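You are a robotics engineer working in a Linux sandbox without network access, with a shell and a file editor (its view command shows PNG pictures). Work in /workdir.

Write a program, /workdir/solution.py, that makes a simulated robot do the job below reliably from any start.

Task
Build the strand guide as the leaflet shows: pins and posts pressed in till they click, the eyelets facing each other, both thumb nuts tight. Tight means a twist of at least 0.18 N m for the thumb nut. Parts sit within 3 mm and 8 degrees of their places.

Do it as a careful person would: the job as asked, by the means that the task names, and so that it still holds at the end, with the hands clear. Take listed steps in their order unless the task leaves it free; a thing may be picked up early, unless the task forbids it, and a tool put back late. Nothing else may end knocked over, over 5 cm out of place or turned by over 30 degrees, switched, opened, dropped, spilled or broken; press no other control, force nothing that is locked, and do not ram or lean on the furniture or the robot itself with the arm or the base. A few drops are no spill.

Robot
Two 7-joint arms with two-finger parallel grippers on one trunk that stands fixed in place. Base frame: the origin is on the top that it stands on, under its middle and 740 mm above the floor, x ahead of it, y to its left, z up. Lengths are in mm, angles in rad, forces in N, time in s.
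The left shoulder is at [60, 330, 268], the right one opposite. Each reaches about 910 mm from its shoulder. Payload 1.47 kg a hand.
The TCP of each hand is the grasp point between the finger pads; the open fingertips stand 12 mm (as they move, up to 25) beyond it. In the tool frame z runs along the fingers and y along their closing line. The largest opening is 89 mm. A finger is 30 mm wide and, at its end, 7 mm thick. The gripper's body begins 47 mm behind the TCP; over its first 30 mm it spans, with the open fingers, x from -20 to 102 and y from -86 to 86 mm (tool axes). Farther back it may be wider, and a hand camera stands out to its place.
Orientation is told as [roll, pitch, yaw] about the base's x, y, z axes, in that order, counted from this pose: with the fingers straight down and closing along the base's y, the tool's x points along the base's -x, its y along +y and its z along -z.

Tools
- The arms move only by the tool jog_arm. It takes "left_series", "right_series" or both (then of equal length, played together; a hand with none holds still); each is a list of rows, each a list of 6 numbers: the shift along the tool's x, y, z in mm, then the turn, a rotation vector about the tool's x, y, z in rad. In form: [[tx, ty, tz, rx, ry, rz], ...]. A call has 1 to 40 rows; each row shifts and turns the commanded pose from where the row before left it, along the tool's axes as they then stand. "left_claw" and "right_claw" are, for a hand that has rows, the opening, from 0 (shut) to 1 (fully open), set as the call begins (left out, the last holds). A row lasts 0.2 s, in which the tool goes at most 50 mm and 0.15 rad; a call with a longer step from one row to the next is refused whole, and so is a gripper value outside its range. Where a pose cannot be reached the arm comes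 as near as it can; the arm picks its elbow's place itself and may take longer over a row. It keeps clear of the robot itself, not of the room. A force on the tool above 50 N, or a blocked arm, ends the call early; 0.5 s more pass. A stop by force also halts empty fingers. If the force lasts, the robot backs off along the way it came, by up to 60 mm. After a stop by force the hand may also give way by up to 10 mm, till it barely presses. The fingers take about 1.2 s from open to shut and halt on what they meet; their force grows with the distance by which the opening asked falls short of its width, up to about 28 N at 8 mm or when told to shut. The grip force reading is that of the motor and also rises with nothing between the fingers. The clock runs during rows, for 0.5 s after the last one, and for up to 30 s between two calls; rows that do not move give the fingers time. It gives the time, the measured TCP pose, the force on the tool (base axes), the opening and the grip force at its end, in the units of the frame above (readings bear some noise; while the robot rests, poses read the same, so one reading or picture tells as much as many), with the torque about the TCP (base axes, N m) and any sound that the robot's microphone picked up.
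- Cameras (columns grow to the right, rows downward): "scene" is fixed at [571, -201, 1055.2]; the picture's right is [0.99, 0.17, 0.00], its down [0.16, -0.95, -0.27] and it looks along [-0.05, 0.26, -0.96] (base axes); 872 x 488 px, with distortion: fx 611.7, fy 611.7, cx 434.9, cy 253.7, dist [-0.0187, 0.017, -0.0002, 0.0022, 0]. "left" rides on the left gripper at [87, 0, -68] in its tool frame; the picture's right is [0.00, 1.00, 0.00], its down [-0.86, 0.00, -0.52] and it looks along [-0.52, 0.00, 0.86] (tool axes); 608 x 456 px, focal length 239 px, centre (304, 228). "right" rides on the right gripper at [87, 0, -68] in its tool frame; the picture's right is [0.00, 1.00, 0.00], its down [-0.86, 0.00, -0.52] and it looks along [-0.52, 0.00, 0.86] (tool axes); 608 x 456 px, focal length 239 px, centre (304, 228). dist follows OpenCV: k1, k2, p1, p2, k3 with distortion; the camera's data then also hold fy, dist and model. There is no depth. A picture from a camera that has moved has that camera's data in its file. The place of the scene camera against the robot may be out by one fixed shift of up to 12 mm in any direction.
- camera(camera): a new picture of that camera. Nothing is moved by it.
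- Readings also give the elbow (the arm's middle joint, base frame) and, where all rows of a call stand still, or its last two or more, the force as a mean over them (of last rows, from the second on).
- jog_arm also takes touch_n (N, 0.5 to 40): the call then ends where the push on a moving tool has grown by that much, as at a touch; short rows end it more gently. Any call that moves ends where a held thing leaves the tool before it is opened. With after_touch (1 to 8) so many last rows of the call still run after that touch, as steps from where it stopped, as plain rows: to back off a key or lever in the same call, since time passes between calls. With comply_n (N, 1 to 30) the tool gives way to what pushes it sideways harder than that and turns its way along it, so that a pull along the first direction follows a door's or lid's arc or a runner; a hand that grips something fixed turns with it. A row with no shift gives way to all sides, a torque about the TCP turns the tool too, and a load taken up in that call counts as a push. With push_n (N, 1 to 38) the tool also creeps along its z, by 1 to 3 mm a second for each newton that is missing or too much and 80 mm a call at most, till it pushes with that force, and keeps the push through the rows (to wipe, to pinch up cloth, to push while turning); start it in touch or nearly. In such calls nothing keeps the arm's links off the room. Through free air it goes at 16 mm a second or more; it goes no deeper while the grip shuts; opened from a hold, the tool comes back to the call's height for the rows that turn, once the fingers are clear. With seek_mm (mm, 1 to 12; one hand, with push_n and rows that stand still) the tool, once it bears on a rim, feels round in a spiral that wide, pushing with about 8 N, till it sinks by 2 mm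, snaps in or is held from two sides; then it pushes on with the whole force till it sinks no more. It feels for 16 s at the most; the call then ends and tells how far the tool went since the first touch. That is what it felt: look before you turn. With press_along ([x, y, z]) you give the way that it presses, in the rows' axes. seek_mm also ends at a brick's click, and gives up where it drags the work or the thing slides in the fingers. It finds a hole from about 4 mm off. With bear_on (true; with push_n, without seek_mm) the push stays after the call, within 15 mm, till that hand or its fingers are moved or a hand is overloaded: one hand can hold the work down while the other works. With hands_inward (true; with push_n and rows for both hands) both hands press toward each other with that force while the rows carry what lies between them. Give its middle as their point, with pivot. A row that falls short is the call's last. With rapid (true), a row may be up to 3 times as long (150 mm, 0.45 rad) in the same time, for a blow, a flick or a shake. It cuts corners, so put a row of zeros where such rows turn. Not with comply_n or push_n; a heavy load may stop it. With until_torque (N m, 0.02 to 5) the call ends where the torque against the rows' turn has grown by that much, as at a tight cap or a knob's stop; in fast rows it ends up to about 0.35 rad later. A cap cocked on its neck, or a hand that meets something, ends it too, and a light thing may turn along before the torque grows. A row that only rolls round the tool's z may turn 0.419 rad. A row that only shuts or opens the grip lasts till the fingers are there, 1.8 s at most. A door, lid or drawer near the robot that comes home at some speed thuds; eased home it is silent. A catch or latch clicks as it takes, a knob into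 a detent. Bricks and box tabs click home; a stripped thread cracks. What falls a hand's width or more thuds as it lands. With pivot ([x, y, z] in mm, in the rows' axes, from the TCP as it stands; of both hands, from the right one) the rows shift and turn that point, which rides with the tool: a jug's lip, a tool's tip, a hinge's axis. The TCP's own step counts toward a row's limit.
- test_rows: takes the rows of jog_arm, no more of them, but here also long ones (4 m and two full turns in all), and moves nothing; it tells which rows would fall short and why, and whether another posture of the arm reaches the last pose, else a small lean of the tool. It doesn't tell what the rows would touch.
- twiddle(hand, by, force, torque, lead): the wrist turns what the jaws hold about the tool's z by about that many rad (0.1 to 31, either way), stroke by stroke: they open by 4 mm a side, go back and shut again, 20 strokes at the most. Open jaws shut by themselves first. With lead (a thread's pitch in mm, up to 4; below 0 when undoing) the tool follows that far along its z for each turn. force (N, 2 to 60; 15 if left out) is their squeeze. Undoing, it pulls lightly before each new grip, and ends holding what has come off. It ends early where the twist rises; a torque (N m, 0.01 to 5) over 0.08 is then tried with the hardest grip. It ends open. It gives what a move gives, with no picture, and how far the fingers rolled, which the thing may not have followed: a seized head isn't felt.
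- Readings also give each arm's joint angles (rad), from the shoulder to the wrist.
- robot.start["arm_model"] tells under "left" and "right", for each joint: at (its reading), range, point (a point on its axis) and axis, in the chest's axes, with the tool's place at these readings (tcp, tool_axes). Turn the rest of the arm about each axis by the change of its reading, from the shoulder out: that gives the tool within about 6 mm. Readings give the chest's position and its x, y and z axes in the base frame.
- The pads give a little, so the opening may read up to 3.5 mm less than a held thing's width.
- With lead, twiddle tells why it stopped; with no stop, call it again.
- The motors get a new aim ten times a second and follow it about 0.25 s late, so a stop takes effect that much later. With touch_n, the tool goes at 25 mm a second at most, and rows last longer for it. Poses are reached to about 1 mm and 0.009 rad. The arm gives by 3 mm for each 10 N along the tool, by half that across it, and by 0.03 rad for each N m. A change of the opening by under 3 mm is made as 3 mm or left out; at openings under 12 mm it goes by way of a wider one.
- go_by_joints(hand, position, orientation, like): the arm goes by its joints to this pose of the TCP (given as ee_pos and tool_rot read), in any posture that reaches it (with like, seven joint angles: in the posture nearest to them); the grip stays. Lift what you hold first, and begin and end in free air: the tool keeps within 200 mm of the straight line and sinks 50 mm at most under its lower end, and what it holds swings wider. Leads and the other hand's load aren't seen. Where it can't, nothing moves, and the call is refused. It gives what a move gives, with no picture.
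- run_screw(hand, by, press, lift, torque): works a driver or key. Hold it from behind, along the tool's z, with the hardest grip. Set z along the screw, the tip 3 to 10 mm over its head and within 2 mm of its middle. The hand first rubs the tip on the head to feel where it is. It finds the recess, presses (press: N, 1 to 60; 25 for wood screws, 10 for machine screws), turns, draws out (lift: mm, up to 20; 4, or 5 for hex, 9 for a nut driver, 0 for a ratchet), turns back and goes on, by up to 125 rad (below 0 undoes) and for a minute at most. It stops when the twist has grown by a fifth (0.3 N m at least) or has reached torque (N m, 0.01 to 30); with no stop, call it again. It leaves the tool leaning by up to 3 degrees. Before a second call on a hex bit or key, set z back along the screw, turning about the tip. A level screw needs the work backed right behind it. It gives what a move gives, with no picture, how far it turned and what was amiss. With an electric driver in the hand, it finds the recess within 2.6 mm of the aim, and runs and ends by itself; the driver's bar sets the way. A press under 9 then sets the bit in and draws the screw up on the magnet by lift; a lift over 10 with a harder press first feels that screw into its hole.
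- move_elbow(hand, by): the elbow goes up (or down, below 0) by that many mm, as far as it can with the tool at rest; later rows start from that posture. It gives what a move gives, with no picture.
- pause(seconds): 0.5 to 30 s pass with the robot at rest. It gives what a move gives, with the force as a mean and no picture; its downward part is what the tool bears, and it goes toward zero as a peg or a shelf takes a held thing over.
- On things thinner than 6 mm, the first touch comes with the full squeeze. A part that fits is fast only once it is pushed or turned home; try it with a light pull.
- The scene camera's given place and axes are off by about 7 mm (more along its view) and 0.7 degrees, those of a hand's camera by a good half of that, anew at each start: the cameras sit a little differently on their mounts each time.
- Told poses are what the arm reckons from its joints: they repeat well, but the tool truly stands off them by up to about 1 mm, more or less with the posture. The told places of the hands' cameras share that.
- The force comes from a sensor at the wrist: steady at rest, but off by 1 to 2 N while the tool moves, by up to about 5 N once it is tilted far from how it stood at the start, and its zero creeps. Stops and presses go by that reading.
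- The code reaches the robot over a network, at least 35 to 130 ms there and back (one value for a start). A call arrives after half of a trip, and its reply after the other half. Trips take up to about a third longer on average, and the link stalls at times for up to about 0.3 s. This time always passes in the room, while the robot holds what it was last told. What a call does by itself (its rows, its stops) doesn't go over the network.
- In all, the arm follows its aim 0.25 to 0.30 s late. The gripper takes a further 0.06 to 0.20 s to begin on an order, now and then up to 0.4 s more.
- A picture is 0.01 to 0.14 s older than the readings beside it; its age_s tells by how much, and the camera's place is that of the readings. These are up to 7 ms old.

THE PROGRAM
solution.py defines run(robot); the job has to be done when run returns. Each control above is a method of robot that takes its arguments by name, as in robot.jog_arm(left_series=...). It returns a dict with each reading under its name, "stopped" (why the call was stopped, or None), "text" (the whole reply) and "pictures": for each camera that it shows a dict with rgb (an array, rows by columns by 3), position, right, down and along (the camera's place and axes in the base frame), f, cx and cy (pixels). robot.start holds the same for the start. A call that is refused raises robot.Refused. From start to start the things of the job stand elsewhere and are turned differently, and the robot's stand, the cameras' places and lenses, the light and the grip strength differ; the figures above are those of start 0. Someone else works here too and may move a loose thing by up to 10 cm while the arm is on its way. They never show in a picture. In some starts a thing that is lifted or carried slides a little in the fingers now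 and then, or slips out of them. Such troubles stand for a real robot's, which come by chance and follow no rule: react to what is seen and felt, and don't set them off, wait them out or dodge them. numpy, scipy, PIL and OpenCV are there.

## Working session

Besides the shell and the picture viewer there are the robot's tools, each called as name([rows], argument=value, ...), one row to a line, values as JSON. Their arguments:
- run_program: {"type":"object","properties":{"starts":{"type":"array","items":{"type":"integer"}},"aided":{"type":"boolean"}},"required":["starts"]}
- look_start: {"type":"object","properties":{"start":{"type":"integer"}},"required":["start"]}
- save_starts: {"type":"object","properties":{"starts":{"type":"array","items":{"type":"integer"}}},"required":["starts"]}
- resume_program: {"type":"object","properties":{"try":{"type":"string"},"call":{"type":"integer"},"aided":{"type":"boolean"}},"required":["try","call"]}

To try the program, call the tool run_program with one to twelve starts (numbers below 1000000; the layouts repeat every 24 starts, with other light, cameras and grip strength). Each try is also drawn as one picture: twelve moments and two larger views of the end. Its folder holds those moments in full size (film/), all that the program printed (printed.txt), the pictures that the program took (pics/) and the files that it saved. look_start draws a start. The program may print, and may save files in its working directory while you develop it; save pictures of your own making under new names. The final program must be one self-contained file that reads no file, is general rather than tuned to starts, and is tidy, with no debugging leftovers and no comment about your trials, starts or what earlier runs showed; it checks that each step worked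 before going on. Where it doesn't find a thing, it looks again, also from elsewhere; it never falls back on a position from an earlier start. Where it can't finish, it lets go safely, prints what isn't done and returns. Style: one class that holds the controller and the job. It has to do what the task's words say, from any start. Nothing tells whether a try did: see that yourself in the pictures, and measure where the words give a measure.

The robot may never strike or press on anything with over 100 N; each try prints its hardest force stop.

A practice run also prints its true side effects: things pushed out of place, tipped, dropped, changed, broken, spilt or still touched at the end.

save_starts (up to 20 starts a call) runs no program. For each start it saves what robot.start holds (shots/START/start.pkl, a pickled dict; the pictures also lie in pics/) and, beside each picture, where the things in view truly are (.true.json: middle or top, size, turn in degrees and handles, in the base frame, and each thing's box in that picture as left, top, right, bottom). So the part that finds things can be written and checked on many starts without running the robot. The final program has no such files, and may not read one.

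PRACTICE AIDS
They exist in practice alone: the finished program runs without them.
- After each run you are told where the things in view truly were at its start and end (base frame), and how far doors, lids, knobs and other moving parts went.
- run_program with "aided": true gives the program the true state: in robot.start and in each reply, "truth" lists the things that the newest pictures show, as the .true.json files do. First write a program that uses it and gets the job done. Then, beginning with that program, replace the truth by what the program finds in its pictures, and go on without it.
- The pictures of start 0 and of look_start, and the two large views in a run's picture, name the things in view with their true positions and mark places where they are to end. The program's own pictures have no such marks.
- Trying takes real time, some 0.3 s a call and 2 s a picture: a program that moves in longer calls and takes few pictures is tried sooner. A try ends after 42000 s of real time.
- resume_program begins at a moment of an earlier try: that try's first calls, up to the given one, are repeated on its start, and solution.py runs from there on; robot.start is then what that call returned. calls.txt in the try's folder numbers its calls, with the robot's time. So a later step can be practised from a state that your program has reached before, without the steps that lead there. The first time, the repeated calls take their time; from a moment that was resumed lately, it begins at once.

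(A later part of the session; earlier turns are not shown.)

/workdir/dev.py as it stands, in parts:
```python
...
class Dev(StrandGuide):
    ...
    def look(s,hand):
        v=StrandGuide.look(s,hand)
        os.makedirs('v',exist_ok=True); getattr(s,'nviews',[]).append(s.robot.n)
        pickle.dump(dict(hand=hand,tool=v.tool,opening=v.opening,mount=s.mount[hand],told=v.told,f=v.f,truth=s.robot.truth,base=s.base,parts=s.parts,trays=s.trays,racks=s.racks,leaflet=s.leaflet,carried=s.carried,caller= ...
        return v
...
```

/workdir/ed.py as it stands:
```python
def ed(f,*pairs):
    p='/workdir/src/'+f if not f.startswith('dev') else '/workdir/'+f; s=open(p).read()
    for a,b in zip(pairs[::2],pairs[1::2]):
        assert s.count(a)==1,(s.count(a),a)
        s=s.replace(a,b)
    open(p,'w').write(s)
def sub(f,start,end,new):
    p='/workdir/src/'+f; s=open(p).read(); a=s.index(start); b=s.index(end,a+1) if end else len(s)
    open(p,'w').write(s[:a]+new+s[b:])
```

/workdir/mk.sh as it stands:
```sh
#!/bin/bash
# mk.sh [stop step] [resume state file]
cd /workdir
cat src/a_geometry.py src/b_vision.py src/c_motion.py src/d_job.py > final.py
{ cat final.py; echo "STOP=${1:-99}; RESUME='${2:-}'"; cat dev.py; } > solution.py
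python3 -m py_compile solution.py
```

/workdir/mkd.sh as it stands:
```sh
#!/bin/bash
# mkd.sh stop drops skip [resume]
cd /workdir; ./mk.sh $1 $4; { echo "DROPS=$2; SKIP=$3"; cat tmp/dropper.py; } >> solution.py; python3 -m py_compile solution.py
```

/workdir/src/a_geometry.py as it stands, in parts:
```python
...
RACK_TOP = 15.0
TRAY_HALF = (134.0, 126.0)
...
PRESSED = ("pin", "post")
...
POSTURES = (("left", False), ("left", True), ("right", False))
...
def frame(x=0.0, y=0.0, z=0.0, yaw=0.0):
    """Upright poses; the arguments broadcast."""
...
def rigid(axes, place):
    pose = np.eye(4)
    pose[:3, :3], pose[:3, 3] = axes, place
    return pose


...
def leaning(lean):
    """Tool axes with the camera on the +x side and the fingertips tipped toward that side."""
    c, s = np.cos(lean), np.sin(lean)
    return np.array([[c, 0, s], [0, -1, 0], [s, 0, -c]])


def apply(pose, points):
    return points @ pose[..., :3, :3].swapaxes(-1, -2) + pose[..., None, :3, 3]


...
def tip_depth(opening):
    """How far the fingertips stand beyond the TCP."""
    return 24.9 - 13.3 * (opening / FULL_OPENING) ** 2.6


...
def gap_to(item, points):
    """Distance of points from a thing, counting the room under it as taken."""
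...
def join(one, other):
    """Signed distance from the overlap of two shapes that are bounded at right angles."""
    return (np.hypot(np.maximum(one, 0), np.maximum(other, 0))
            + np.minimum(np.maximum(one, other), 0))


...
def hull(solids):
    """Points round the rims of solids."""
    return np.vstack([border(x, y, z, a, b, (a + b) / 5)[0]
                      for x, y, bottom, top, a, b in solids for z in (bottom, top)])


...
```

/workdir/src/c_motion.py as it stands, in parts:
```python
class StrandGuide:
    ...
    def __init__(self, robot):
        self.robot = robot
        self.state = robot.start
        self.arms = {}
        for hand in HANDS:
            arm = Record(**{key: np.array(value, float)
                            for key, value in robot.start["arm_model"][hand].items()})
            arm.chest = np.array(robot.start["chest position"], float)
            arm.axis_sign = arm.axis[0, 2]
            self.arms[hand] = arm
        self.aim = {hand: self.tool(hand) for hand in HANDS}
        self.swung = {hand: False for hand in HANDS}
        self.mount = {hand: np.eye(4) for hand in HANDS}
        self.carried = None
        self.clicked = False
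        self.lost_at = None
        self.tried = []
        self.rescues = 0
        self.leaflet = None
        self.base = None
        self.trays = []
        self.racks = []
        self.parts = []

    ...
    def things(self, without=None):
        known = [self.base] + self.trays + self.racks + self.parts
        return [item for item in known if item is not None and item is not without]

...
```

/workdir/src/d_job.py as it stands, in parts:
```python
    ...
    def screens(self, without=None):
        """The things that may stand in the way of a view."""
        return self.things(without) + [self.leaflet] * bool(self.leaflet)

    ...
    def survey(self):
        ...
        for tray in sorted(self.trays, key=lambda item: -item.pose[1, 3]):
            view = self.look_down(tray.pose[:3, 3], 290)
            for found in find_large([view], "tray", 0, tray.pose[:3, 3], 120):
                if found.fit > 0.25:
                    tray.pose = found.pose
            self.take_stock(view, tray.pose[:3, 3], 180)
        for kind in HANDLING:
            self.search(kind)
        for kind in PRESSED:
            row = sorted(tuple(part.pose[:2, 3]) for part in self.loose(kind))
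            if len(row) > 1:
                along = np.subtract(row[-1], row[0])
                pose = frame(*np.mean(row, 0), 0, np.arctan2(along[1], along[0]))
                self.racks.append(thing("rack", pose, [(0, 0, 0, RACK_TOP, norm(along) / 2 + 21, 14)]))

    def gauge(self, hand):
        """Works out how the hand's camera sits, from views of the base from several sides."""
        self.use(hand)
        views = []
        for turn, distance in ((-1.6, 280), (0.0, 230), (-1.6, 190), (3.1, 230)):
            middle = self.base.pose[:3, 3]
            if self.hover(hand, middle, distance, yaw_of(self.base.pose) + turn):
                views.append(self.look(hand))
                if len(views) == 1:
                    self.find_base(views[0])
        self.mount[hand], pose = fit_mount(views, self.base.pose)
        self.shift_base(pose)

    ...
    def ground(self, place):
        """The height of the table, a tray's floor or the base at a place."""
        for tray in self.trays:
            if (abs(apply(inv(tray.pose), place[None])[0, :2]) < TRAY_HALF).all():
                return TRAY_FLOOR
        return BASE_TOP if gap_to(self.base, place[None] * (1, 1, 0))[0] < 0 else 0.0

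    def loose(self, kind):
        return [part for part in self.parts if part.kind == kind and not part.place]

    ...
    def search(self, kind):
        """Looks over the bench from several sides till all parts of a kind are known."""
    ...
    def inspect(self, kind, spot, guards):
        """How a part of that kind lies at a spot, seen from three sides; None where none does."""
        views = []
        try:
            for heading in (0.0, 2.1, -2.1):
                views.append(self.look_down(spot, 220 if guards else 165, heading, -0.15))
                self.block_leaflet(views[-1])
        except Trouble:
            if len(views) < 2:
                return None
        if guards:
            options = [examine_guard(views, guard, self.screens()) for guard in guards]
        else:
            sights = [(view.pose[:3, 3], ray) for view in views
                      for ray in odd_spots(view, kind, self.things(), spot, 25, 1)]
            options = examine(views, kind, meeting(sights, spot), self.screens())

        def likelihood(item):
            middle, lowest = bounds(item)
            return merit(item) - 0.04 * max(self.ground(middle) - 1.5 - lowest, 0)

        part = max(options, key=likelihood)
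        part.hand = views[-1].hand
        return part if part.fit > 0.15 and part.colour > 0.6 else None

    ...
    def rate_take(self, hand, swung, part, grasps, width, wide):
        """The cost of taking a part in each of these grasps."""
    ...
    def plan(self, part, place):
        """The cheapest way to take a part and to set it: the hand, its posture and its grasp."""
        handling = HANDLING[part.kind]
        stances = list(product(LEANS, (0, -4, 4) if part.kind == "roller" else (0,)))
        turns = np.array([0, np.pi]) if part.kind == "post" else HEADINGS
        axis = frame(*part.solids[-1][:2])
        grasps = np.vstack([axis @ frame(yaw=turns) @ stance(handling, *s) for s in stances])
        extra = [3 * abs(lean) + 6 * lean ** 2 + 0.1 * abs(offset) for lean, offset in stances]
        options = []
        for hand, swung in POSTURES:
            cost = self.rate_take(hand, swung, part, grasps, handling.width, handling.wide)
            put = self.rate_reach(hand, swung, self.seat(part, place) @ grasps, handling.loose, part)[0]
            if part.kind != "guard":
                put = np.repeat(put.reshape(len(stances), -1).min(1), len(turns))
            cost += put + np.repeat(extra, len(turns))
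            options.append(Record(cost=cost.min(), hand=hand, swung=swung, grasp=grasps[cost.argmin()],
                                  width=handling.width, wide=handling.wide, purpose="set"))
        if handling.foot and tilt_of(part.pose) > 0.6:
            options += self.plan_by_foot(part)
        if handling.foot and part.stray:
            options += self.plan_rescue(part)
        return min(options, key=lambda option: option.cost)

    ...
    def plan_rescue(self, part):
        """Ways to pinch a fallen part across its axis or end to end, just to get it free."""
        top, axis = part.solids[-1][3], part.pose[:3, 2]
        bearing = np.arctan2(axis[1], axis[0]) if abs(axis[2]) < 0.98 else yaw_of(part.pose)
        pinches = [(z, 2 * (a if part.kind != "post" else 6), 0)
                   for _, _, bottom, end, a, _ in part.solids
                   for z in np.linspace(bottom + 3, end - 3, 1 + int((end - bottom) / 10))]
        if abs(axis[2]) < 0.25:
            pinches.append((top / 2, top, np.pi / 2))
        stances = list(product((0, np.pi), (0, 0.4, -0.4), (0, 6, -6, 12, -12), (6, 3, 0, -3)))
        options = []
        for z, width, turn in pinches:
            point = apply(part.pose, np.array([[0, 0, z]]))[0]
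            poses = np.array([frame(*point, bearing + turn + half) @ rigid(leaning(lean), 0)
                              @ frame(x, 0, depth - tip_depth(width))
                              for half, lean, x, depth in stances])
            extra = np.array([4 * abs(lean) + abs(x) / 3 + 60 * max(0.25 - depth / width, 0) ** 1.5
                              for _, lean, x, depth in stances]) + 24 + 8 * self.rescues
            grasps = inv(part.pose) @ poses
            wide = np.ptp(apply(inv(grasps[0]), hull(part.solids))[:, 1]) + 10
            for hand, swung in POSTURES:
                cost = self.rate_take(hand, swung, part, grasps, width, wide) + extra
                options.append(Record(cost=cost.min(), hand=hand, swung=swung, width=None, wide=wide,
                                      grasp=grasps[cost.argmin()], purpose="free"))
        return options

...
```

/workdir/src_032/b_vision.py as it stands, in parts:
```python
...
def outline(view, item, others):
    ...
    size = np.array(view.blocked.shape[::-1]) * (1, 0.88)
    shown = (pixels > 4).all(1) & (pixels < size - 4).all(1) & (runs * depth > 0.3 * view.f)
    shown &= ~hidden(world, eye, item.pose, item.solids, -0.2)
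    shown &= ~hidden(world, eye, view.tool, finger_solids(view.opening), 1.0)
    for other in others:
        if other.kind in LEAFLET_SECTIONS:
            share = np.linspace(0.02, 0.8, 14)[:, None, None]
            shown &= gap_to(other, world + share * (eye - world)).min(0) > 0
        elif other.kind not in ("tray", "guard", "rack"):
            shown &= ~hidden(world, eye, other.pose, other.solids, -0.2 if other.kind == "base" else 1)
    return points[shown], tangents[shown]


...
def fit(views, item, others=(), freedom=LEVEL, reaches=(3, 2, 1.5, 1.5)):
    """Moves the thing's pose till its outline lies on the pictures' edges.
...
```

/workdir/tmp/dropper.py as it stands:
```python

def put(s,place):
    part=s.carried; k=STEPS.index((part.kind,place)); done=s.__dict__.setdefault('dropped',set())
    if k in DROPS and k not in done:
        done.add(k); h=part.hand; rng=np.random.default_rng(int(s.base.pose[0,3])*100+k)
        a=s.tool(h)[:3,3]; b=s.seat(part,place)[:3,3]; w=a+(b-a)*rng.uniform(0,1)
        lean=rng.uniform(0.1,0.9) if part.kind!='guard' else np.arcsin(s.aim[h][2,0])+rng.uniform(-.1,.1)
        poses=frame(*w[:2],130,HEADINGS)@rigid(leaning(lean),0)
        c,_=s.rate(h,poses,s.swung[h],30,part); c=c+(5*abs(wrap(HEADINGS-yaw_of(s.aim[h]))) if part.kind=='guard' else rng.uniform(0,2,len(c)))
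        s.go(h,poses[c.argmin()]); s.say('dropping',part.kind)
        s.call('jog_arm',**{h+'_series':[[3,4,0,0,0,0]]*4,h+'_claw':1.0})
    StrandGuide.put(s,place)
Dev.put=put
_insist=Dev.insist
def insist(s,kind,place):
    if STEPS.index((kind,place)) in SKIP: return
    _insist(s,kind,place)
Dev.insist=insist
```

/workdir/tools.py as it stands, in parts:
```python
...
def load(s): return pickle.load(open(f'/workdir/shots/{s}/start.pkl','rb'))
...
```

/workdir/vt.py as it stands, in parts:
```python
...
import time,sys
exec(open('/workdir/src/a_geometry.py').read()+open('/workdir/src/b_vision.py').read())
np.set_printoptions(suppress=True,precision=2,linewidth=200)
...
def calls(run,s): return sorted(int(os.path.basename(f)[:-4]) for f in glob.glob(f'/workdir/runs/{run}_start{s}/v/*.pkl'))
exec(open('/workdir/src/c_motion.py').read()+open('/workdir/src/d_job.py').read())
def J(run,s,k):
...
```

```bash
cd /workdir && python3 - <<'E'
from ed import *
ed('c_motion.py','        self.racks = []\n','','self.trays + self.racks + self.parts','self.trays + self.parts')
sub('d_job.py','''        for kind in PRESSED:
            row =''','    def gauge(self','''        for tray, kind in product(self.trays, PRESSED):
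            row = np.array([(inv(tray.pose) @ part.pose)[:2, 3] for part in self.loose(kind)])
            row = row[(abs(row) < TRAY_HALF).all(1)] if len(row) else row
            if len(row) > 1:
                spans = np.ptp(row, axis=0)
                rack = (*(row.min(0) + spans / 2), 0, RACK_TOP, *np.where(spans > 30, spans / 2 + 21, 14))
                tray.solids = tray.solids + [rack]

''')
ed('d_job.py','''        if guards:
            options = [examine_guard''','''        for tray in self.trays:
            if gap_to(tray, spot[None])[0] < 60:
                fit(views, tray, self.screens(tray), (5, 5, 0, 0, 0, 0.03), (7, 4, 2, 1.5))
        if guards:
            options = [examine_guard''')
ed('b_vision.py','("tray", "guard", "rack")','("tray", "guard")')
ed('dev.py','racks=s.racks,','')
E
python3 - <<'E'
import cv2,numpy as np,json,re
ims=[]
for s,ks in ((17,(0,1,2,3,4,5)),(18,(7,8))):
    I=[json.loads(l[10:]) for l in open(f'/workdir/runs/032_start{s}/log.txt') if l.startswith('# INSPECT')]
    for k in ks:
        if s==17 and k in (0,): continue
        im=cv2.imread(f'/workdir/runs/032_start{s}/v/{I[k][2][0]}.png')[90:290,204:404]; im=cv2.resize(im,None,fx=1.6,fy=1.6); cv2.putText(im,'%d %s'%(s,I[k][4]),(2,14),0,.45,(0,0,255)); ims.append(im)
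ims.append(ims[-1]*0)
cv2.imwrite('/workdir/tmp/m.png',np.vstack([np.hstack(ims[:4]),np.hstack(ims[4:8])]))
E
```

```text
(no output)
```

View /workdir/tmp/m.png

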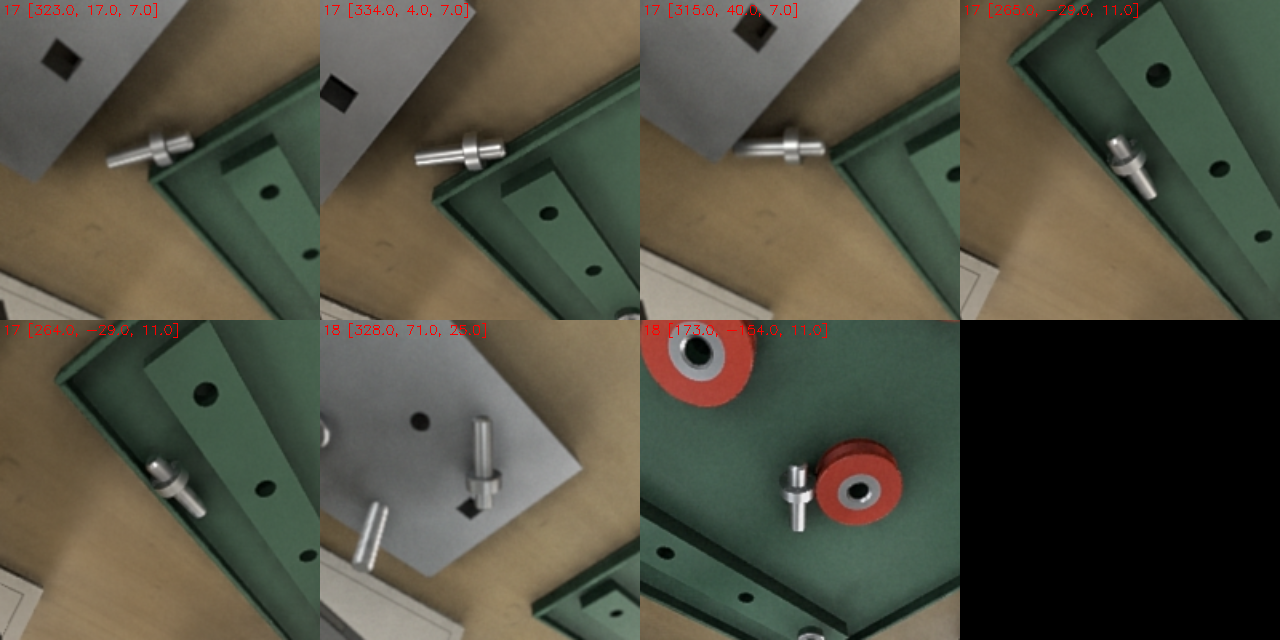

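```bash
cd /workdir && python3 - <<'E'
from ed import *
sub('d_job.py','''        stances = list(product((0, np.pi), (0, 0.4''','''            for hand, swung in POSTURES:
                cost = self.rate_take(hand, swung, part, grasps, width, wide) + extra
                options.append(Record(cost=cost.min(), hand=hand, swung=swung, width=None''','''        stances = list(product((1, -1), (0, 0.35, -0.35, 0.7, -0.7), (6, 3, 0, -3)))
        options = []
        for (z, width, turn), x in product(pinches, (0, 7, -7, 12, -12)):
            point = apply(part.pose, np.array([[0, 0, z]]))[0]
            grasps = np.array([inv(part.pose) @ frame(*point, bearing + turn + np.arccos(side))
                               @ rigid(leaning(lean), 0) @ frame(side * x, 0, depth - tip_depth(width))
                               for side, lean, depth in stances])
            extra = np.array([6 * abs(lean) + 60 * max(0.25 - depth / width, 0) ** 1.5
                              for _, lean, depth in stances]) + abs(x) / 3 + 24 + 8 * self.rescues
            between = apply(inv(grasps[0]), hull(part.solids))
            wide = max(width, 2 * abs(between[abs(between[:, 0]) < 18, 1]).max(initial=0)) + 10
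''')
E
sed -i 's/w=a+(b-a)\*rng.uniform(0,1)/w=a+(b-a)*max(0,rng.uniform(-.4,1))/' tmp/dropper.py
./mkd.sh 5 "range(5)" "()"
cat > sl.sh <<'E'
#!/bin/bash
# short log: sl.sh RUN
for d in /workdir/runs/$1_start*; do echo "== $(basename $d)"; grep "====\|# plan\|# stray\|TROUBLE\|meet\|confirm\|seek\|limit\|Error\|REFUS" $d/log.txt | grep -v "has left the fingers\|laid in the open" | sed -E 's/# //; s/stray ([a-z]+) \[[^]]*\]/stray/; s/ f-?0\...\)/)/; s/==== step ([0-9]+) .*/[\1]/; s/plan [a-z]+\(([-0-9]+)\.. ([-0-9]+)\.. ([-0-9]+)[^)]*\) (.)[a-z]+ (.)[a-z]+ cost ([0-9]+)\.. lean ([-0-9.]+) head [-0-9]+/plan(\1,\2,\3)\4\5 c\6/; s/confirm [a-z]+\([^)]*\) *(true-est)?/OK/; s/ yaw [-0-9.]+//; s/meet cost ([0-9]+).*/meet\1/; s/.*seek.*/SEEK/; s/.*passed its limit.*/LIMIT/; s/stray None None None/nothing/; s/ err \(.*//; s/ +/ /g; s/stray tilt ([0-9]+) fit ([0-9.]+) col [0-9.]+ (true tilt )?/seen \1° f\2 true /; s/TROUBLE the/!!/' | tr '\n' ';' | sed 's/;\[/\n[/g'; echo; done
E
chmod +x sl.sh
```

```text
(no output)
```

run_program(starts=[16,17,19,21], aided=true)

```text
start 16: the program ran to its end; ended at 1030 s after 664 calls; force stops 1, the hardest at 50 N; side effects: none; picture: runs/033_start16/film.png
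truly, at the start (base frame, mm): strand guide base middle [456.0, 134.0, 29.0], turned 36.0 degrees; grooved roller middle [269.0, -296.0, 11.0], turned 34.0 degrees; grooved roller middle [335.0, -252.0, 11.0], turned 34.0 degrees; grooved roller middle [401.0, -207.0, 11.0], turned 34.0 degrees; grooved roller middle [260.0, -212.0, 11.0], turned 34.0 degrees; grooved roller middle [326.0, -167.0, 11.0], turned 34.0 degrees; spacer sleeve middle [767.0, 197.0, 15.0], turned 34.0 degrees; spacer sleeve middle [820.0, 233.0, 15.0], turned 34.0 degrees; roller guard middle [708.0, 342.0, 33.0], turned 34.0 degrees; axle pin middle [160.0, -170.0, 25.0], turned 34.0 degrees; axle pin middle [202.0, -143.0, 25.0], turned 34.0 degrees; axle pin middle [243.0, -115.0, 25.0], turned 34.0 degrees; axle pin middle [285.0, -87.0, 25.0], turned 34.0 degrees; axle pin middle [326.0, -59.0, 25.0], turned 34.0 degrees; eyelet post middle [729.0, 249.0, 22.0], turned 34.0 degrees; thumb nut middle [710.0, 170.0, 12.0], turned 34.0 degrees
truly, at the end (base frame, mm): strand guide base middle [456.0, 134.0, 29.0], turned 36.0 degrees; grooved roller middle [269.0, -296.0, 11.0], turned 34.0 degrees; grooved roller middle [335.0, -252.0, 11.0], turned 34.0 degrees; grooved roller middle [401.0, -207.0, 11.0], turned 34.0 degrees; grooved roller middle [260.0, -212.0, 11.0], turned 34.0 degrees; grooved roller middle [326.0, -167.0, 11.0], turned 34.0 degrees; spacer sleeve middle [767.0, 197.0, 15.0], turned 34.0 degrees; spacer sleeve middle [820.0, 233.0, 15.0], turned 34.0 degrees; roller guard middle [708.0, 342.0, 33.0], turned 34.0 degrees; axle pin middle [417.0, 85.0, 28.0], turned 169.0 degrees; axle pin middle [466.0, 120.0, 28.0], turned 13.0 degrees; axle pin middle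 [514.0, 155.0, 28.0], turned 158.0 degrees; axle pin middle [422.0, 129.0, 28.0], turned -44.0 degrees; axle pin middle [471.0, 165.0, 28.0], turned 59.0 degrees; eyelet post middle [729.0, 249.0, 22.0], turned 34.0 degrees; thumb nut middle [710.0, 170.0, 12.0], turned 34.0 degrees
Setback: the pin has left the fingers.
Setback: the pin has left the fingers.
Setback: the pin has left the fingers.
Setback: the pin has left the fingers.
Setback: the pin had to be laid in the open first.
Setback: the pin has left the fingers.
Setback: the pin has left the fingers.
Setback: the pin had to be laid in the open first.
Setback: the pin has left the fingers.
Stopped: dev stop. Not done: roller, roller, roller, roller, roller, post, post, sleeve, sleeve, guard, nut, nut.
t=1030 calls=664

start 17: the program ran to its end; ended at 872 s after 538 calls; force stops 2, the hardest at 50 N; side effects: none; picture: runs/033_start17/film.png
truly, at the start (base frame, mm): strand guide base middle [435.0, 125.0, 29.0], turned 49.0 degrees; grooved roller middle [257.0, -276.0, 11.0], turned 36.0 degrees; grooved roller middle [322.0, -229.0, 11.0], turned 36.0 degrees; grooved roller middle [387.0, -182.0, 11.0], turned 36.0 degrees; grooved roller middle [246.0, -191.0, 11.0], turned 36.0 degrees; grooved roller middle [311.0, -145.0, 11.0], turned 36.0 degrees; spacer sleeve middle [788.0, 214.0, 15.0], turned 58.0 degrees; spacer sleeve middle [822.0, 268.0, 15.0], turned 58.0 degrees; roller guard middle [676.0, 323.0, 33.0], turned 58.0 degrees; axle pin middle [145.0, -153.0, 25.0], turned 36.0 degrees; axle pin middle [185.0, -124.0, 25.0], turned 36.0 degrees; axle pin middle [226.0, -95.0, 25.0], turned 36.0 degrees; axle pin middle [266.0, -66.0, 25.0], turned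 36.0 degrees; axle pin middle [307.0, -37.0, 25.0], turned 36.0 degrees; eyelet post middle [731.0, 246.0, 22.0], turned 58.0 degrees; thumb nut middle [746.0, 166.0, 12.0], turned 58.0 degrees
truly, at the end (base frame, mm): strand guide base middle [435.0, 123.0, 29.0], turned 49.0 degrees; grooved roller middle [257.0, -276.0, 11.0], turned 36.0 degrees; grooved roller middle [322.0, -229.0, 11.0], turned 36.0 degrees; grooved roller middle [387.0, -182.0, 11.0], turned 36.0 degrees; grooved roller middle [246.0, -192.0, 11.0], turned 36.0 degrees; grooved roller middle [311.0, -145.0, 11.0], turned 36.0 degrees; spacer sleeve middle [788.0, 214.0, 15.0], turned 58.0 degrees; spacer sleeve middle [822.0, 268.0, 15.0], turned 58.0 degrees; roller guard middle [676.0, 323.0, 33.0], turned 58.0 degrees; axle pin middle [408.0, 67.0, 28.0], turned 40.0 degrees; axle pin middle [447.0, 112.0, 28.0], turned 108.0 degrees; axle pin middle [486.0, 158.0, 28.0], turned -131.0 degrees; axle pin middle [402.0, 111.0, 29.0], turned -12.0 degrees; axle pin middle [442.0, 156.0, 28.0], turned 11.0 degrees; eyelet post middle [731.0, 246.0, 22.0], turned 58.0 degrees; thumb nut middle [746.0, 166.0, 12.0], turned 58.0 degrees
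Setback: the pin has left the fingers.
Setback: the pin has left the fingers.
Setback: the pin has left the fingers.
Setback: the pin has left the fingers.
Setback: the pin has left the fingers.
Stopped: dev stop. Not done: roller, roller, roller, roller, roller, post, post, sleeve, sleeve, guard, nut, nut.
t=872 calls=538

start 19: the program ran to its end; ended at 1330 s after 802 calls; force stops 0; side effects: none; picture: runs/033_start19/film.png
truly, at the start (base frame, mm): strand guide base middle [433.0, 105.0, 29.0], turned 87.0 degrees; grooved roller middle [590.0, -300.0, 11.0], turned 80.0 degrees; grooved roller middle [603.0, -221.0, 11.0], turned 80.0 degrees; grooved roller middle [617.0, -142.0, 11.0], turned 80.0 degrees; grooved roller middle [523.0, -248.0, 11.0], turned 80.0 degrees; grooved roller middle [536.0, -169.0, 11.0], turned 80.0 degrees; spacer sleeve middle [601.0, 386.0, 15.0], turned 97.0 degrees; spacer sleeve middle [594.0, 450.0, 15.0], turned 97.0 degrees; roller guard middle [446.0, 399.0, 33.0], turned 97.0 degrees; axle pin middle [424.0, -293.0, 25.0], turned 80.0 degrees; axle pin middle [432.0, -243.0, 25.0], turned 80.0 degrees; axle pin middle [441.0, -194.0, 25.0], turned 80.0 degrees; axle pin middle [449.0, -145.0, 25.0], turned 80.0 degrees; axle pin middle [457.0, -95.0, 25.0], turned 80.0 degrees; eyelet post middle [537.0, 375.0, 22.0], turned 97.0 degrees; thumb nut middle [599.0, 322.0, 12.0], turned 97.0 degrees
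truly, at the end (base frame, mm): strand guide base middle [433.0, 104.0, 29.0], turned 87.0 degrees; grooved roller middle [589.0, -300.0, 11.0], turned 81.0 degrees; grooved roller middle [602.0, -221.0, 11.0], turned 81.0 degrees; grooved roller middle [615.0, -142.0, 11.0], turned 81.0 degrees; grooved roller middle [522.0, -248.0, 11.0], turned 81.0 degrees; grooved roller middle [535.0, -169.0, 11.0], turned 81.0 degrees; spacer sleeve middle [601.0, 386.0, 15.0], turned 97.0 degrees; spacer sleeve middle [594.0, 450.0, 15.0], turned 97.0 degrees; roller guard middle [446.0, 399.0, 33.0], turned 97.0 degrees; axle pin middle [447.0, 44.0, 28.0], turned -23.0 degrees; axle pin middle [449.0, 104.0, 28.0], turned -135.0 degrees; axle pin middle [453.0, 163.0, 28.0], turned -166.0 degrees; axle pin middle [415.0, 75.0, 29.0], turned -152.0 degrees; axle pin middle [418.0, 135.0, 28.0], turned 79.0 degrees; eyelet post middle [537.0, 375.0, 22.0], turned 97.0 degrees; thumb nut middle [599.0, 322.0, 12.0], turned 97.0 degrees
Setback: the pin has left the fingers.
Setback: the pin had to be laid in the open first.
Setback: the pin has left the fingers.
Setback: the pin has left the fingers.
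Setback: the pin has left the fingers.
Setback: the fingers missed the pin.
Setback: the fingers missed the pin.
Setback: the fingers missed the pin.
Setback: the fingers missed the pin.
Setback: the pin has left the fingers.
Setback: the pin has left the fingers.
Setback: the pin had to be laid in the open first.
Setback: the pin has left the fingers.
Setback: the pin has left the fingers.
Stopped: dev stop. Not done: roller, roller, roller, roller, roller, post, post, sleeve, sleeve, guard, nut, nut.
t=1330 calls=802

start 21: the program ran to its end; ended at 989 s after 602 calls; force stops 1, the hardest at 50 N; side effects: none; picture: runs/033_start21/film.png
truly, at the start (base frame, mm): strand guide base middle [366.0, 107.0, 29.0], turned 62.0 degrees; grooved roller middle [212.0, -267.0, 11.0], turned 48.0 degrees; grooved roller middle [265.0, -207.0, 11.0], turned 48.0 degrees; grooved roller middle [319.0, -148.0, 11.0], turned 48.0 degrees; grooved roller middle [183.0, -187.0, 11.0], turned 48.0 degrees; grooved roller middle [236.0, -127.0, 11.0], turned 48.0 degrees; spacer sleeve middle [691.0, 169.0, 15.0], turned 37.0 degrees; spacer sleeve middle [743.0, 207.0, 15.0], turned 37.0 degrees; roller guard middle [625.0, 311.0, 33.0], turned 37.0 degrees; axle pin middle [76.0, -171.0, 25.0], turned 48.0 degrees; axle pin middle [109.0, -134.0, 25.0], turned 48.0 degrees; axle pin middle [143.0, -97.0, 25.0], turned 48.0 degrees; axle pin middle [176.0, -60.0, 25.0], turned 48.0 degrees; axle pin middle [209.0, -22.0, 25.0], turned 48.0 degrees; eyelet post middle [650.0, 219.0, 22.0], turned 37.0 degrees; thumb nut middle [635.0, 139.0, 12.0], turned 37.0 degrees
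truly, at the end (base frame, mm): strand guide base middle [364.0, 108.0, 29.0], turned 62.0 degrees; grooved roller middle [211.0, -267.0, 11.0], turned 48.0 degrees; grooved roller middle [264.0, -208.0, 11.0], turned 48.0 degrees; grooved roller middle [318.0, -148.0, 11.0], turned 48.0 degrees; grooved roller middle [182.0, -188.0, 11.0], turned 48.0 degrees; grooved roller middle [235.0, -128.0, 11.0], turned 48.0 degrees; spacer sleeve middle [691.0, 169.0, 15.0], turned 37.0 degrees; spacer sleeve middle [743.0, 207.0, 15.0], turned 37.0 degrees; roller guard middle [625.0, 311.0, 33.0], turned 37.0 degrees; axle pin middle [351.0, 47.0, 28.0], turned -168.0 degrees; axle pin middle [378.0, 101.0, 28.0], turned 73.0 degrees; axle pin middle [406.0, 155.0, 29.0], turned -28.0 degrees; axle pin middle [335.0, 89.0, 28.0], turned -129.0 degrees; axle pin middle [363.0, 142.0, 28.0], turned -151.0 degrees; eyelet post middle [650.0, 219.0, 22.0], turned 37.0 degrees; thumb nut middle [635.0, 139.0, 12.0], turned 37.0 degrees
Setback: the pin has left the fingers.
Setback: the pin has left the fingers.
Setback: the pin has left the fingers.
Setback: the pin had to be laid in the open first.
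Setback: the pin has left the fingers.
Setback: the pin has left the fingers.
Setback: the pin had to be laid in the open first.
Stopped: dev stop. Not done: roller, roller, roller, roller, roller, post, post, sleeve, sleeve, guard, nut, nut.
t=989 calls=602
```

```bash
cd /workdir; ./sl.sh 033 | cut -c1-900
```

```text
== 033_start16
[0];plan(324,-58,5)rF c2 set;seen 100° f0.32 true 100;plan(365,-101,15)rF c31 pass;seen 100° f0.36 true 100;plan(332,-99,15)rF c26 pass;meet20;125 go_by_joints REFUSED it found no way there; nothing moved;OK [-0.3 -0.3 0. ] tilt 1 
[1];plan(283,-86,5)lF c4 set;nothing;seen 102° f0.27 true 100;plan(357,-16,12)rF c30 pass;seen 99° f0.29 true 100;plan(347,-21,10)rF c31 free;seen 102° f0.28 true 100;plan(441,-50,9)rF c15 pass;meet3;SEEK;OK [ 0.5 -1.3 0. ] tilt 2 
[2];plan(241,-113,5)lF c6 set;seen 100° f0.30 true 100;plan(534,49,10)lF c15 pass;meet3;LIMIT;OK [1.2 0.1 0. ] tilt 0 
[3];plan(199,-141,5)rF c2 set;seen 69° f0.31 true 72;plan(311,-48,7)rF c26 free;seen 102° f0.30 true 100;plan(446,-43,12)rF c15 pass;meet3;OK [ 1. -0.9 0. ] tilt 0 
[4];plan(158,-169,5)lF c7 set;seen 0° f0.50 true 0;plan(237,-92,4)rF c2 set;OK [ 1.4 -0.1 0. ] tilt 0 
[5];TROUBLE dev stop;
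== 033_start17
[0];plan(306,-37,5)rF c3 set;seen 97° f0.24 true 100;plan(435,139,27)lF c14 pass;meet3;LIMIT;OK [0.1 0.7 0. ] tilt 0 
[1];plan(266,-65,5)rF c2 set;seen 103° f0.32 true 100;plan(252,85,12)lF c21 pass;meet20;SEEK;OK [-1. 0.2 1. ] tilt 5 
[2];plan(225,-94,5)rF c2 set;seen 102° f0.36 true 100;plan(246,-110,16)rF c21 pass;meet3;LIMIT;OK [ 1.1 -1.1 0. ] tilt 0 
[3];plan(184,-123,5)lF c5 set;seen 101° f0.27 true 100;plan(364,32,29)lF c15 pass;meet3;OK [0.5 0. 0. ] tilt 0 
[4];plan(144,-152,5)rF c4 set;seen 124° f0.29 true 126;plan(242,-46,25)rF c20 pass;meet4;OK [ 0.1 -0.1 0. ] tilt 1 
[5];TROUBLE dev stop;
== 033_start19
[0];plan(458,-96,5)rF c2 set;seen 93° f0.18 true 100;plan(473,47,5)lF c29 free;seen 102° f0.32 true 100;plan(590,35,12)lF c15 pass;meet2;OK [-0.6 0.4 0. ] tilt 1 
[1];plan(449,-145,5)rF c1 set;seen 92° f0.21 true 100;plan(439,-71,12)rF c51 free;seen 96° f0.30 true 100;plan(433,-86,13)rF c43 free;seen 100° f0.26 true 100;plan(437,-110,14)rF c57 free;!! fingers missed the pin;seen 100° f0.30 true 100;plan(434,-109,14)rF c68 free;!! fingers missed the pin;seen 99° f0.26 true 100;plan(437,-112,14)rF c78 free;!! fingers missed the pin;seen 99° f0.29 true 100;plan(433,-110,14)rF c68 free;!! fingers missed the pin;seen 75° f0.25 true 82;plan(432,-119,9)rF c57 free;seen 101° f0.24 true 100;plan(565,10,11)lF c15 pass;meet2;SEEK;OK [-0.9 0.9 1. ] tilt 1 
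[2];plan(440,-194,5)rF c1 set;seen 96° f0.34 true 100;plan(505,-217,13)rF c25 free;seen 96° f0.32 true 100;plan(569,4,9)rF c15 pass;meet2;OK [0.8 0.4 0. ] tilt 1 
[3];plan(432,-243,5)lF c5 set;seen 100° f0.35 true 100;plan(465,-327,14)rF c24 pass;meet2;OK [-0.2 1.2 0. ] tilt 1 
[4];plan(424,-291,5)lF c7 set;714 go_by_joints REFUSED it found no way there; nothing moved;seen 95° f0.36 true 97;plan(414,-310,18)rF c22 pass;meet2;OK [1. 1.4 0. ] tilt 1 
[5];TROUBLE dev stop;
== 033_start21
[0];plan(209,-22,5)rF c3 set;seen 101° f0.28 true 100;plan(343,142,29)lF c15 pass;meet3;LIMIT;OK [-0.7 -0.2 0. ] tilt 1 
[1];plan(176,-60,5)rF c2 set;seen 100° f0.38 true 100;plan(172,-62,24)rF c16 pass;meet3;OK [-0.4 -0.5 0. ] tilt 1 
[2];plan(142,-96,5)lF c6 set;seen 103° f0.33 true 100;plan(168,-171,16)rF c34 free;seen 102° f0.34 true 100;plan(420,-48,12)rF c16 pass;meet2;SEEK;OK [-0.2 0.6 1. ] tilt 4 
[3];plan(109,-134,5)lF c8 set;seen 0° f0.29 true 14;plan(217,-43,4)rF c2 set;SEEK;OK [-0.7 0.6 0. ] tilt 1 
[4];plan(77,-171,5)rF c6 set;seen 100° f0.27 true 100;plan(281,-38,11)rF c48 free;seen 102° f0.33 true 100;plan(402,-38,12)rF c15 pass;meet3;OK [-0.1 -1. 0. ] tilt 0 
[5];TROUBLE dev stop;
```

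```bash
cd /workdir && python3 - <<'E'
import re
for s,k in ((17,1),(21,2)):
    L=open(f'runs/033_start{s}/log.txt').read().split('==== step')[k+1].split('\n')
    i=max(n for n,l in enumerate(L) if l.startswith('# load'))
    for l in L[i-6:]:
        if 'pause' in l or 'go_by' in l or 'camera' in l or '# base' in l: continue
        print(re.sub(r'^\d+ \d+s jog_a ','',l).replace('(left hand): F changed by as much as was asked','').replace('(right hand): F changed by as much as was asked','')[:130])
E
grep "====" runs/033_start17/log.txt | tail -1; grep -c REFUSED runs/033_start17/log.txt
```

```text
r  [399.6 107.1  72.3] F[ 0.5 -0.3 -0.1] w8.0   
r {'touch': 3} [400.  107.5  60.6] F[ 0.7 -0.3  0.4] w8.0  stopped in row 8  
r  [399.7 107.   65.7] F[ 0.5 -0.6  0.1] w8.0   
r  [402.1 113.   65.3] F[ 0.8 -0.4 -0.1] w8.0   
# load pin(402.5 113.5 29.7 -21.4° f0.32) true-est [ 1.5 -0.5  2.3] tilt 3 yaw -14.0
# feed level 50.6
r {'touch': 4} [402.7 113.4  60.3] F[ 0.5 -0.4  0.7] w8.0  stopped in row 5  
r  [402.4 113.1  60.3] F[ 0.2 -0.2  3.1] w8.0   
r  [402.4 113.2  60.3] F[-0.4 -2.3  6.9] w8.0   
r  [402.4 113.2  60.3] F[-1.8 -2.7 10. ] w8.0   
r  [402.  112.3  60.4] F[ 0.2 -0.7  0.7] w8.0   
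r {'seek': 4} [398.4 111.8  55. ] F[ 0.1 -2.3  9.8] w8.0   the right tool went since the first touch: [-4.2, -1.4, -5.5]
r  [398.3 111.7  55. ] F[ 0.3 -1.7 12.1] w8.0   
r  [398.3 111.7  55. ] F[ 1.7 -1.4  8.8] w8.0   
r  [398.3 111.7  55. ] F[3.8 1.3 3.2] w8.0   
r  [398.4 111.7  55. ] F[2.3 1.2 1.1] w8.0   
r {'claw': 0.25} [396.9 110.6  53.2] F[ 0.7 -0.6 -0.1] w21.6   
r  [397.1 109.1 124.8] F[ 0.4  0.  -0.1] w21.6   
r {'claw': 0.0} [397.1 109.1 124.6] F[0.5 0.  0. ] w0.0   
r  [402.  110.5  87.9] F[ 0.6 -0.6  0.4] w0.0   
r {'touch': 4} [402.6 111.2  77.4] F[ 0.5 -0.6  1. ] w0.0  stopped in row 8  
r  [402.2 110.7  77.3] F[0.8 0.1 3.3] w0.0   
r  [402.2 110.7  77.3] F[ 0.  -2.3  7. ] w0.0   
r  [402.2 110.7  77.3] F[ 0.6 -1.2  9.3] w0.0   
r  [402.3 110.8  77.2] F[-0.4 -2.3 12.6] w0.0   
r  [403.  111.6  77.1] F[-0.8 -2.8 15. ] w0.0   
r  [402.9 111.5  77.1] F[ 0.1 -2.5 17.5] w0.0   
r  [402.2 111.   76.9] F[ 1.  -1.8 19.4] w0.0   
r  [402.  111.1  76.7] F[ 0.1 -2.4 21.6] w0.0   
r  [402.2 111.3  76.7] F[-0.9 -2.1 24.3] w0.0   
r  [402.6 110.5  75.9] F[-0.5 -2.  25.8] w0.0   
r  [403.  110.8  75.6] F[ 0.6 -2.3 27.8] w0.0   
r  [403.  111.   75.5] F[ 0.8 -2.9 30.6] w0.0   
r  [403.  109.9  72.5] F[ 2.2 -2.4 28.8] w0.0   heard: snap
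r  [402.2 109.7  72.8] F[ 0.4 -1.   1. ] w0.0   
r  [401.9 109.6 130.1] F[ 0.5 -0.8  0. ] w0.0   
# confirm pin(402.0 110.8 8.0 48.8° f0.32) true-est [-1.   0.2  1. ] tilt 5 yaw -12.0 
# 
l  [402.6 152.9  71.2] F[ 0.4 -0.1  0.1] w8.0   
l {'touch': 3} [402.7 151.9  62. ] F[ 0.3 -0.3  0.6] w8.0  stopped in row 7  
l  [402.3 152.3  67. ] F[ 0.2 -0.3  0.3] w8.0   
l  [409.2 153.9  66.8] F[ 0.1 -0.3  0.3] w8.0   
# load pin(408.9 153.3 30.7 -178.8° f0.34) true-est [-0.  -0.3 -0.7] tilt 1 yaw -33.0
# feed level 52.0
l {'touch': 4} [410.  154.2  62. ] F[ 0.1 -0.1  0.6] w8.0  stopped in row 5  
l  [409.9 154.2  62. ] F[0.2 0.6 4.3] w8.0   
l  [410.  154.2  62. ] F[-1.8  1.4  9. ] w8.0   
l  [409.9 154.3  62. ] F[-2.4  0.2 12.6] w8.0   
l  [408.7 154.8  62. ] F[0.7 0.1 0.8] w8.0   
l {'seek': 4} [406.2 156.5  55.1] F[ -7.6 -12.5  11.2] w8.0   the left tool went since the first touch: [-2.8, 2.0, -7.1]
l  [406.3 156.5  55.1] F[ -7.3 -12.4  11.2] w8.0   
l  [406.2 157.   55.1] F[-0.2 -5.4  2. ] w8.0   
l  [406.1 156.9  55.2] F[ 0.8 -2.7  2.5] w8.0   
l  [406.1 156.9  55.2] F[ 0.1 -2.7  0.8] w8.0   
l {'claw': 0.25} [406.1 156.9  55.1] F[0.3 0.2 0.4] w21.6   
l  [407.  157.6 124.9] F[0.3 0.  0.1] w21.6   
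l {'claw': 0.0} [407.  157.6 124.9] F[ 0.4 -0.2 -0.1] w0.0   
l  [406.4 154.4  87.8] F[0.1 0.2 0.6] w0.0   
l {'touch': 4} [406.8 154.3  77.2] F[0.4 0.  1.4] w0.0  stopped in row 8  
l  [406.7 154.3  77.1] F[0.7 0.5 4.3] w0.0   
l  [406.8 154.2  77.1] F[-1.2  1.   9.1] w0.0   
l  [407.2 153.8  77.1] F[-1.8  0.1 12.5] w0.0   
l  [407.3 153.6  76.9] F[-1.5  0.5 15.9] w0.0   
l  [407.5 153.8  76.9] F[-1.8 -0.5 19.3] w0.0   
l  [407.2 154.   76.8] F[-0.4 -0.4 21.9] w0.0   
l  [407.2 154.1  76.7] F[-1.2  0.  24.2] w0.0   
l  [407.2 154.2  76.6] F[-1.3  0.3 27.5] w0.0   
l  [406.9 154.4  76.3] F[-1.8  1.3 31.1] w0.0   
l  [406.2 152.7  72.8] F[-1.9 -3.  27.9] w0.0   heard: snap
l  [405.1 153.   73. ] F[-0.2 -0.3  0.7] w0.0   
l  [405.5 153.1 130.3] F[0.3 0.  0. ] w0.0   
# confirm pin(406.2 154.4 8.0 62.1° f0.34) true-est [-0.2  0.6  1. ] tilt 4 yaw -28.0 
# 
# ==== step 5 roller (30, 16.5) after call 532
0
```

```bash
cd /workdir && python3 - <<'E'
import re,glob,collections
R=collections.defaultdict(list)
for f in sorted(glob.glob('runs/02[4-9]*/log.txt')+glob.glob('runs/03*/log.txt')):
    for st in open(f).read().split('==== step')[1:]:
        m=re.search(r'# confirm (pin|post).*tilt (\d+)',st)
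        if not m: continue
        tail=st[st.rfind('# load'):]
        key=(m.group(1),'stray' if '# stray' in st else 'normal','seek' if "'seek'" in tail else '-', 'top' if "{'claw': 0.0}" in tail else 'ingrasp')
        R[key].append(int(m.group(2)))
for k,v in sorted(R.items()): print(k,len(v),sorted(collections.Counter(v).items()))
E
./mk.sh 99 /workdir/runs/033_start17/state5.pkl
```

```text
('pin', 'normal', '-', 'ingrasp') 58 [(0, 48), (1, 10)]
('pin', 'normal', '-', 'top') 8 [(1, 1), (2, 1), (3, 1), (5, 1), (6, 1), (7, 2), (8, 1)]
('pin', 'normal', 'seek', 'ingrasp') 18 [(1, 6), (2, 6), (3, 1), (4, 4), (5, 1)]
('pin', 'stray', '-', 'ingrasp') 3 [(0, 2), (2, 1)]
('pin', 'stray', '-', 'top') 22 [(0, 10), (1, 10), (2, 2)]
('pin', 'stray', 'seek', 'ingrasp') 3 [(1, 1), (4, 1), (6, 1)]
('pin', 'stray', 'seek', 'top') 7 [(0, 1), (1, 3), (2, 1), (4, 1), (5, 1)]
('post', 'normal', '-', 'ingrasp') 14 [(0, 14)]
('post', 'normal', 'seek', 'ingrasp') 13 [(0, 13)]
```

resume_program(try="033_start17", call=532, aided=true)

```text
start 17: the program ran to its end; ended at 1703 s after 387 calls; force stops 2, the hardest at 50 N; side effects: none; picture: runs/034_start17/film.png
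truly, at the start (base frame, mm): strand guide base middle [435.0, 125.0, 29.0], turned 49.0 degrees; grooved roller middle [257.0, -276.0, 11.0], turned 36.0 degrees; grooved roller middle [322.0, -229.0, 11.0], turned 36.0 degrees; grooved roller middle [387.0, -182.0, 11.0], turned 36.0 degrees; grooved roller middle [246.0, -191.0, 11.0], turned 36.0 degrees; grooved roller middle [311.0, -145.0, 11.0], turned 36.0 degrees; spacer sleeve middle [788.0, 214.0, 15.0], turned 58.0 degrees; spacer sleeve middle [822.0, 268.0, 15.0], turned 58.0 degrees; roller guard middle [676.0, 323.0, 33.0], turned 58.0 degrees; axle pin middle [145.0, -153.0, 25.0], turned 36.0 degrees; axle pin middle [185.0, -124.0, 25.0], turned 36.0 degrees; axle pin middle [226.0, -95.0, 25.0], turned 36.0 degrees; axle pin middle [266.0, -66.0, 25.0], turned 36.0 degrees; axle pin middle [307.0, -37.0, 25.0], turned 36.0 degrees; eyelet post middle [731.0, 246.0, 22.0], turned 58.0 degrees; thumb nut middle [746.0, 166.0, 12.0], turned 58.0 degrees
truly, at the end (base frame, mm): strand guide base middle [431.0, 128.0, 29.0], turned 48.0 degrees; grooved roller middle [403.0, 72.0, 31.0], turned -26.0 degrees; grooved roller middle [443.0, 117.0, 31.0], turned -137.0 degrees; grooved roller middle [398.0, 117.0, 31.0], turned -80.0 degrees; grooved roller middle [483.0, 162.0, 31.0], turned -157.0 degrees; grooved roller middle [438.0, 161.0, 31.0], turned 163.0 degrees; spacer sleeve middle [458.0, 205.0, 29.0], turned -55.0 degrees; spacer sleeve middle [356.0, 94.0, 29.0], turned -25.0 degrees; roller guard middle [429.0, 130.0, 52.0], turned 48.0 degrees; axle pin middle [403.0, 73.0, 28.0], turned 38.0 degrees; axle pin middle [443.0, 117.0, 28.0], turned 107.0 degrees; axle pin middle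 [483.0, 162.0, 28.0], turned -132.0 degrees; axle pin middle [398.0, 117.0, 28.0], turned -13.0 degrees; axle pin middle [439.0, 161.0, 28.0], turned 9.0 degrees; eyelet post middle [502.0, 207.0, 25.0], turned -131.0 degrees; thumb nut middle [457.0, 205.0, 53.0], turned 157.0 degrees
Setback: the roller is not where it was.
t=1703 calls=919
```

```bash
cd /workdir && python3 - <<'E'
import re,glob,pickle,os
for f in sorted(glob.glob('runs/02[4-9]*/log.txt')+glob.glob('runs/03*/log.txt')):
    T=open(f).read(); t=[int(x) for x in re.findall(r'# confirm pin.*tilt (\d+)',T)]
    if '# confirm nut' not in T and max(t+[0])<5: continue
    d=os.path.dirname(f); ns=sorted(int(os.path.basename(p)[:-4]) for p in glob.glob(d+'/v/*.pkl'))
    hist=[]
    for st in T.split('==== step')[1:]:
        k=int(st.split()[0]); c=re.findall(r'(\d+) camera',st)
        if k in (4,9,13,14,16) and c and os.path.exists(f'{d}/v/{c[-1]}.pkl'):
            class U(pickle.Unpickler):
                pass
            tr=pickle.load(open(f'{d}/v/{c[-1]}.pkl','rb'))['truth'] or []
            hist.append('%d:p%s r%s'%(k,''.join(str(x['tilt']) for x in tr if x['name']=='axle pin'),''.join(str(x['tilt']) for x in tr if x['name']=='grooved roller')))
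    print(d[5:],t,*hist)
E
./sl.sh 034 | cut -c1-300
```

```text
024_start0 [1, 4, 0, 0, 0] 4:p00040 r00000 9:p00020 r00200 13:p00020 r00200 14:p00000 r00000 16:p00000 r00000
024_start10 [1, 1, 1, 0, 0] 4:p00111 r00000 9:p00000 r00000 13:p00000 r00000 14:p00000 r00000 16:p00000 r00000
024_start11 [1, 0, 0, 1, 0] 4:p01000 r00000 9:p00000 r00000 13:p00000 r00000 14:p00000 r00000 16:p00000 r00000
024_start12 [0, 2, 0, 4, 0] 4:p03020 r00000 9:p01010 r01100 13:p00010 r00100 14:p00010 r02100 16:p00000 r00000
024_start2 [4, 1, 5, 0, 1] 4:p10513 r00000 9:p00100 r01000 13:p00100 r01000 14:p00100 r02000 16:p00000 r00000
024_start3 [0, 0, 0, 1, 1] 4:p11000 r00000 9:p00000 r00000 13:p00000 r00000 14:p00000 r00000 16:p00000 r00000
024_start5 [2, 1, 0, 0, 1] 4:p10012 r00000 9:p00001 r00001 13:p00001 r00001 14:p10010 r10100 16:p10000 r10000
024_start6 [3, 0, 4, 0, 0] 4:p00402 r00000 9:p00100 r01000 13:p00100 r01000 14:p00100 r01000 16:p00000 r00000
024_start8 [0, 0, 2, 0, 0] 4:p00200 r00000 9:p00100 r01000 13:p00100 r01000 14:p00100 r01000 16:p00100 r01000
027_start11 [1, 1, 0, 7, 0] 4:p06001 r00000 9:p40000 r40000 13:p30000 r30000 14:p30000 r20000 16:p20000 r20000
027_start14 [0, 0, 0, 6] 4:p6011900 r00000
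027_start3 [0, 0, 0, 0, 0] 4:p00000 r00000 9:p00001 r00001 13:p00001 r00001 14:p00001 r00001 16:p00000 r00000
027_start4 [5, 7, 1, 2, 2] 4:p22154 r00000
027_start7 [0, 0, 0, 0, 8] 4:p80000 r00000 9:p20000 r20000 13:p20000 r20000 14:p10000 r10000 16:p10000 r10000
029_start9 [] 14:p00000 r00000 16:p00000 r00000
031_start16 [2, 0, 6, 1] 4:p1001501 r00000
033_start17 [0, 5, 0, 0, 1] 4:p10040 r00000
034_start17 [] 9:p00010 r00100 13:p00010 r00100 14:p00010 r00100 16:p00000 r00000
== 034_start17
[5];plan(310,-144,4)lF c4 set;OK [-0.6 -1.3 0. ] tilt 0 
[6];plan(386,-182,4)lF c5 set;!! roller is not where it was;plan(342,-145,4)rF c2 set;OK [-0. 0.4 0. ] tilt 1 
[7];plan(244,-191,4)rF c2 set;OK [0.8 0.9 0. ] tilt 0 
[8];plan(321,-228,4)rF c2 set;OK [ 0.2 -0.7 0. ] tilt 0 
[9];plan(255,-275,4)rF c3 set;OK [ 0.8 -0.8 0. ] tilt 0 
[10];plan(730,247,5)lT c4 set;OK [ 0.4 -1.3 0.3] tilt 0 
[11];plan(767,306,5)lT c1 set;OK [138.8 160. 0.3] tilt 0 
[12];plan(787,216,4)lT c3 set;OK [-0.2 -1.5 0. ] tilt 0 
[13];plan(821,269,4)lT c3 set;OK [-0.1 -0.1 0. ] tilt 0 
[14];plan(677,323,20)lT c0 set;OK [ 0.3 0.2 -0.5] tilt 2 
[15];plan(744,168,4)lT c2 set;OK [-0.2 -0.4 0. ] tilt 0 
[16];plan(846,328,4)lT c4 set;OK [100.4 110.3 0. ] tilt 0 ;
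```

```bash
cd /workdir && cp -r src src_034 && ./mkd.sh 99 "(5,7,9,10,11,12,13,14,15,16)" "()"
```

```text
(no output)
```

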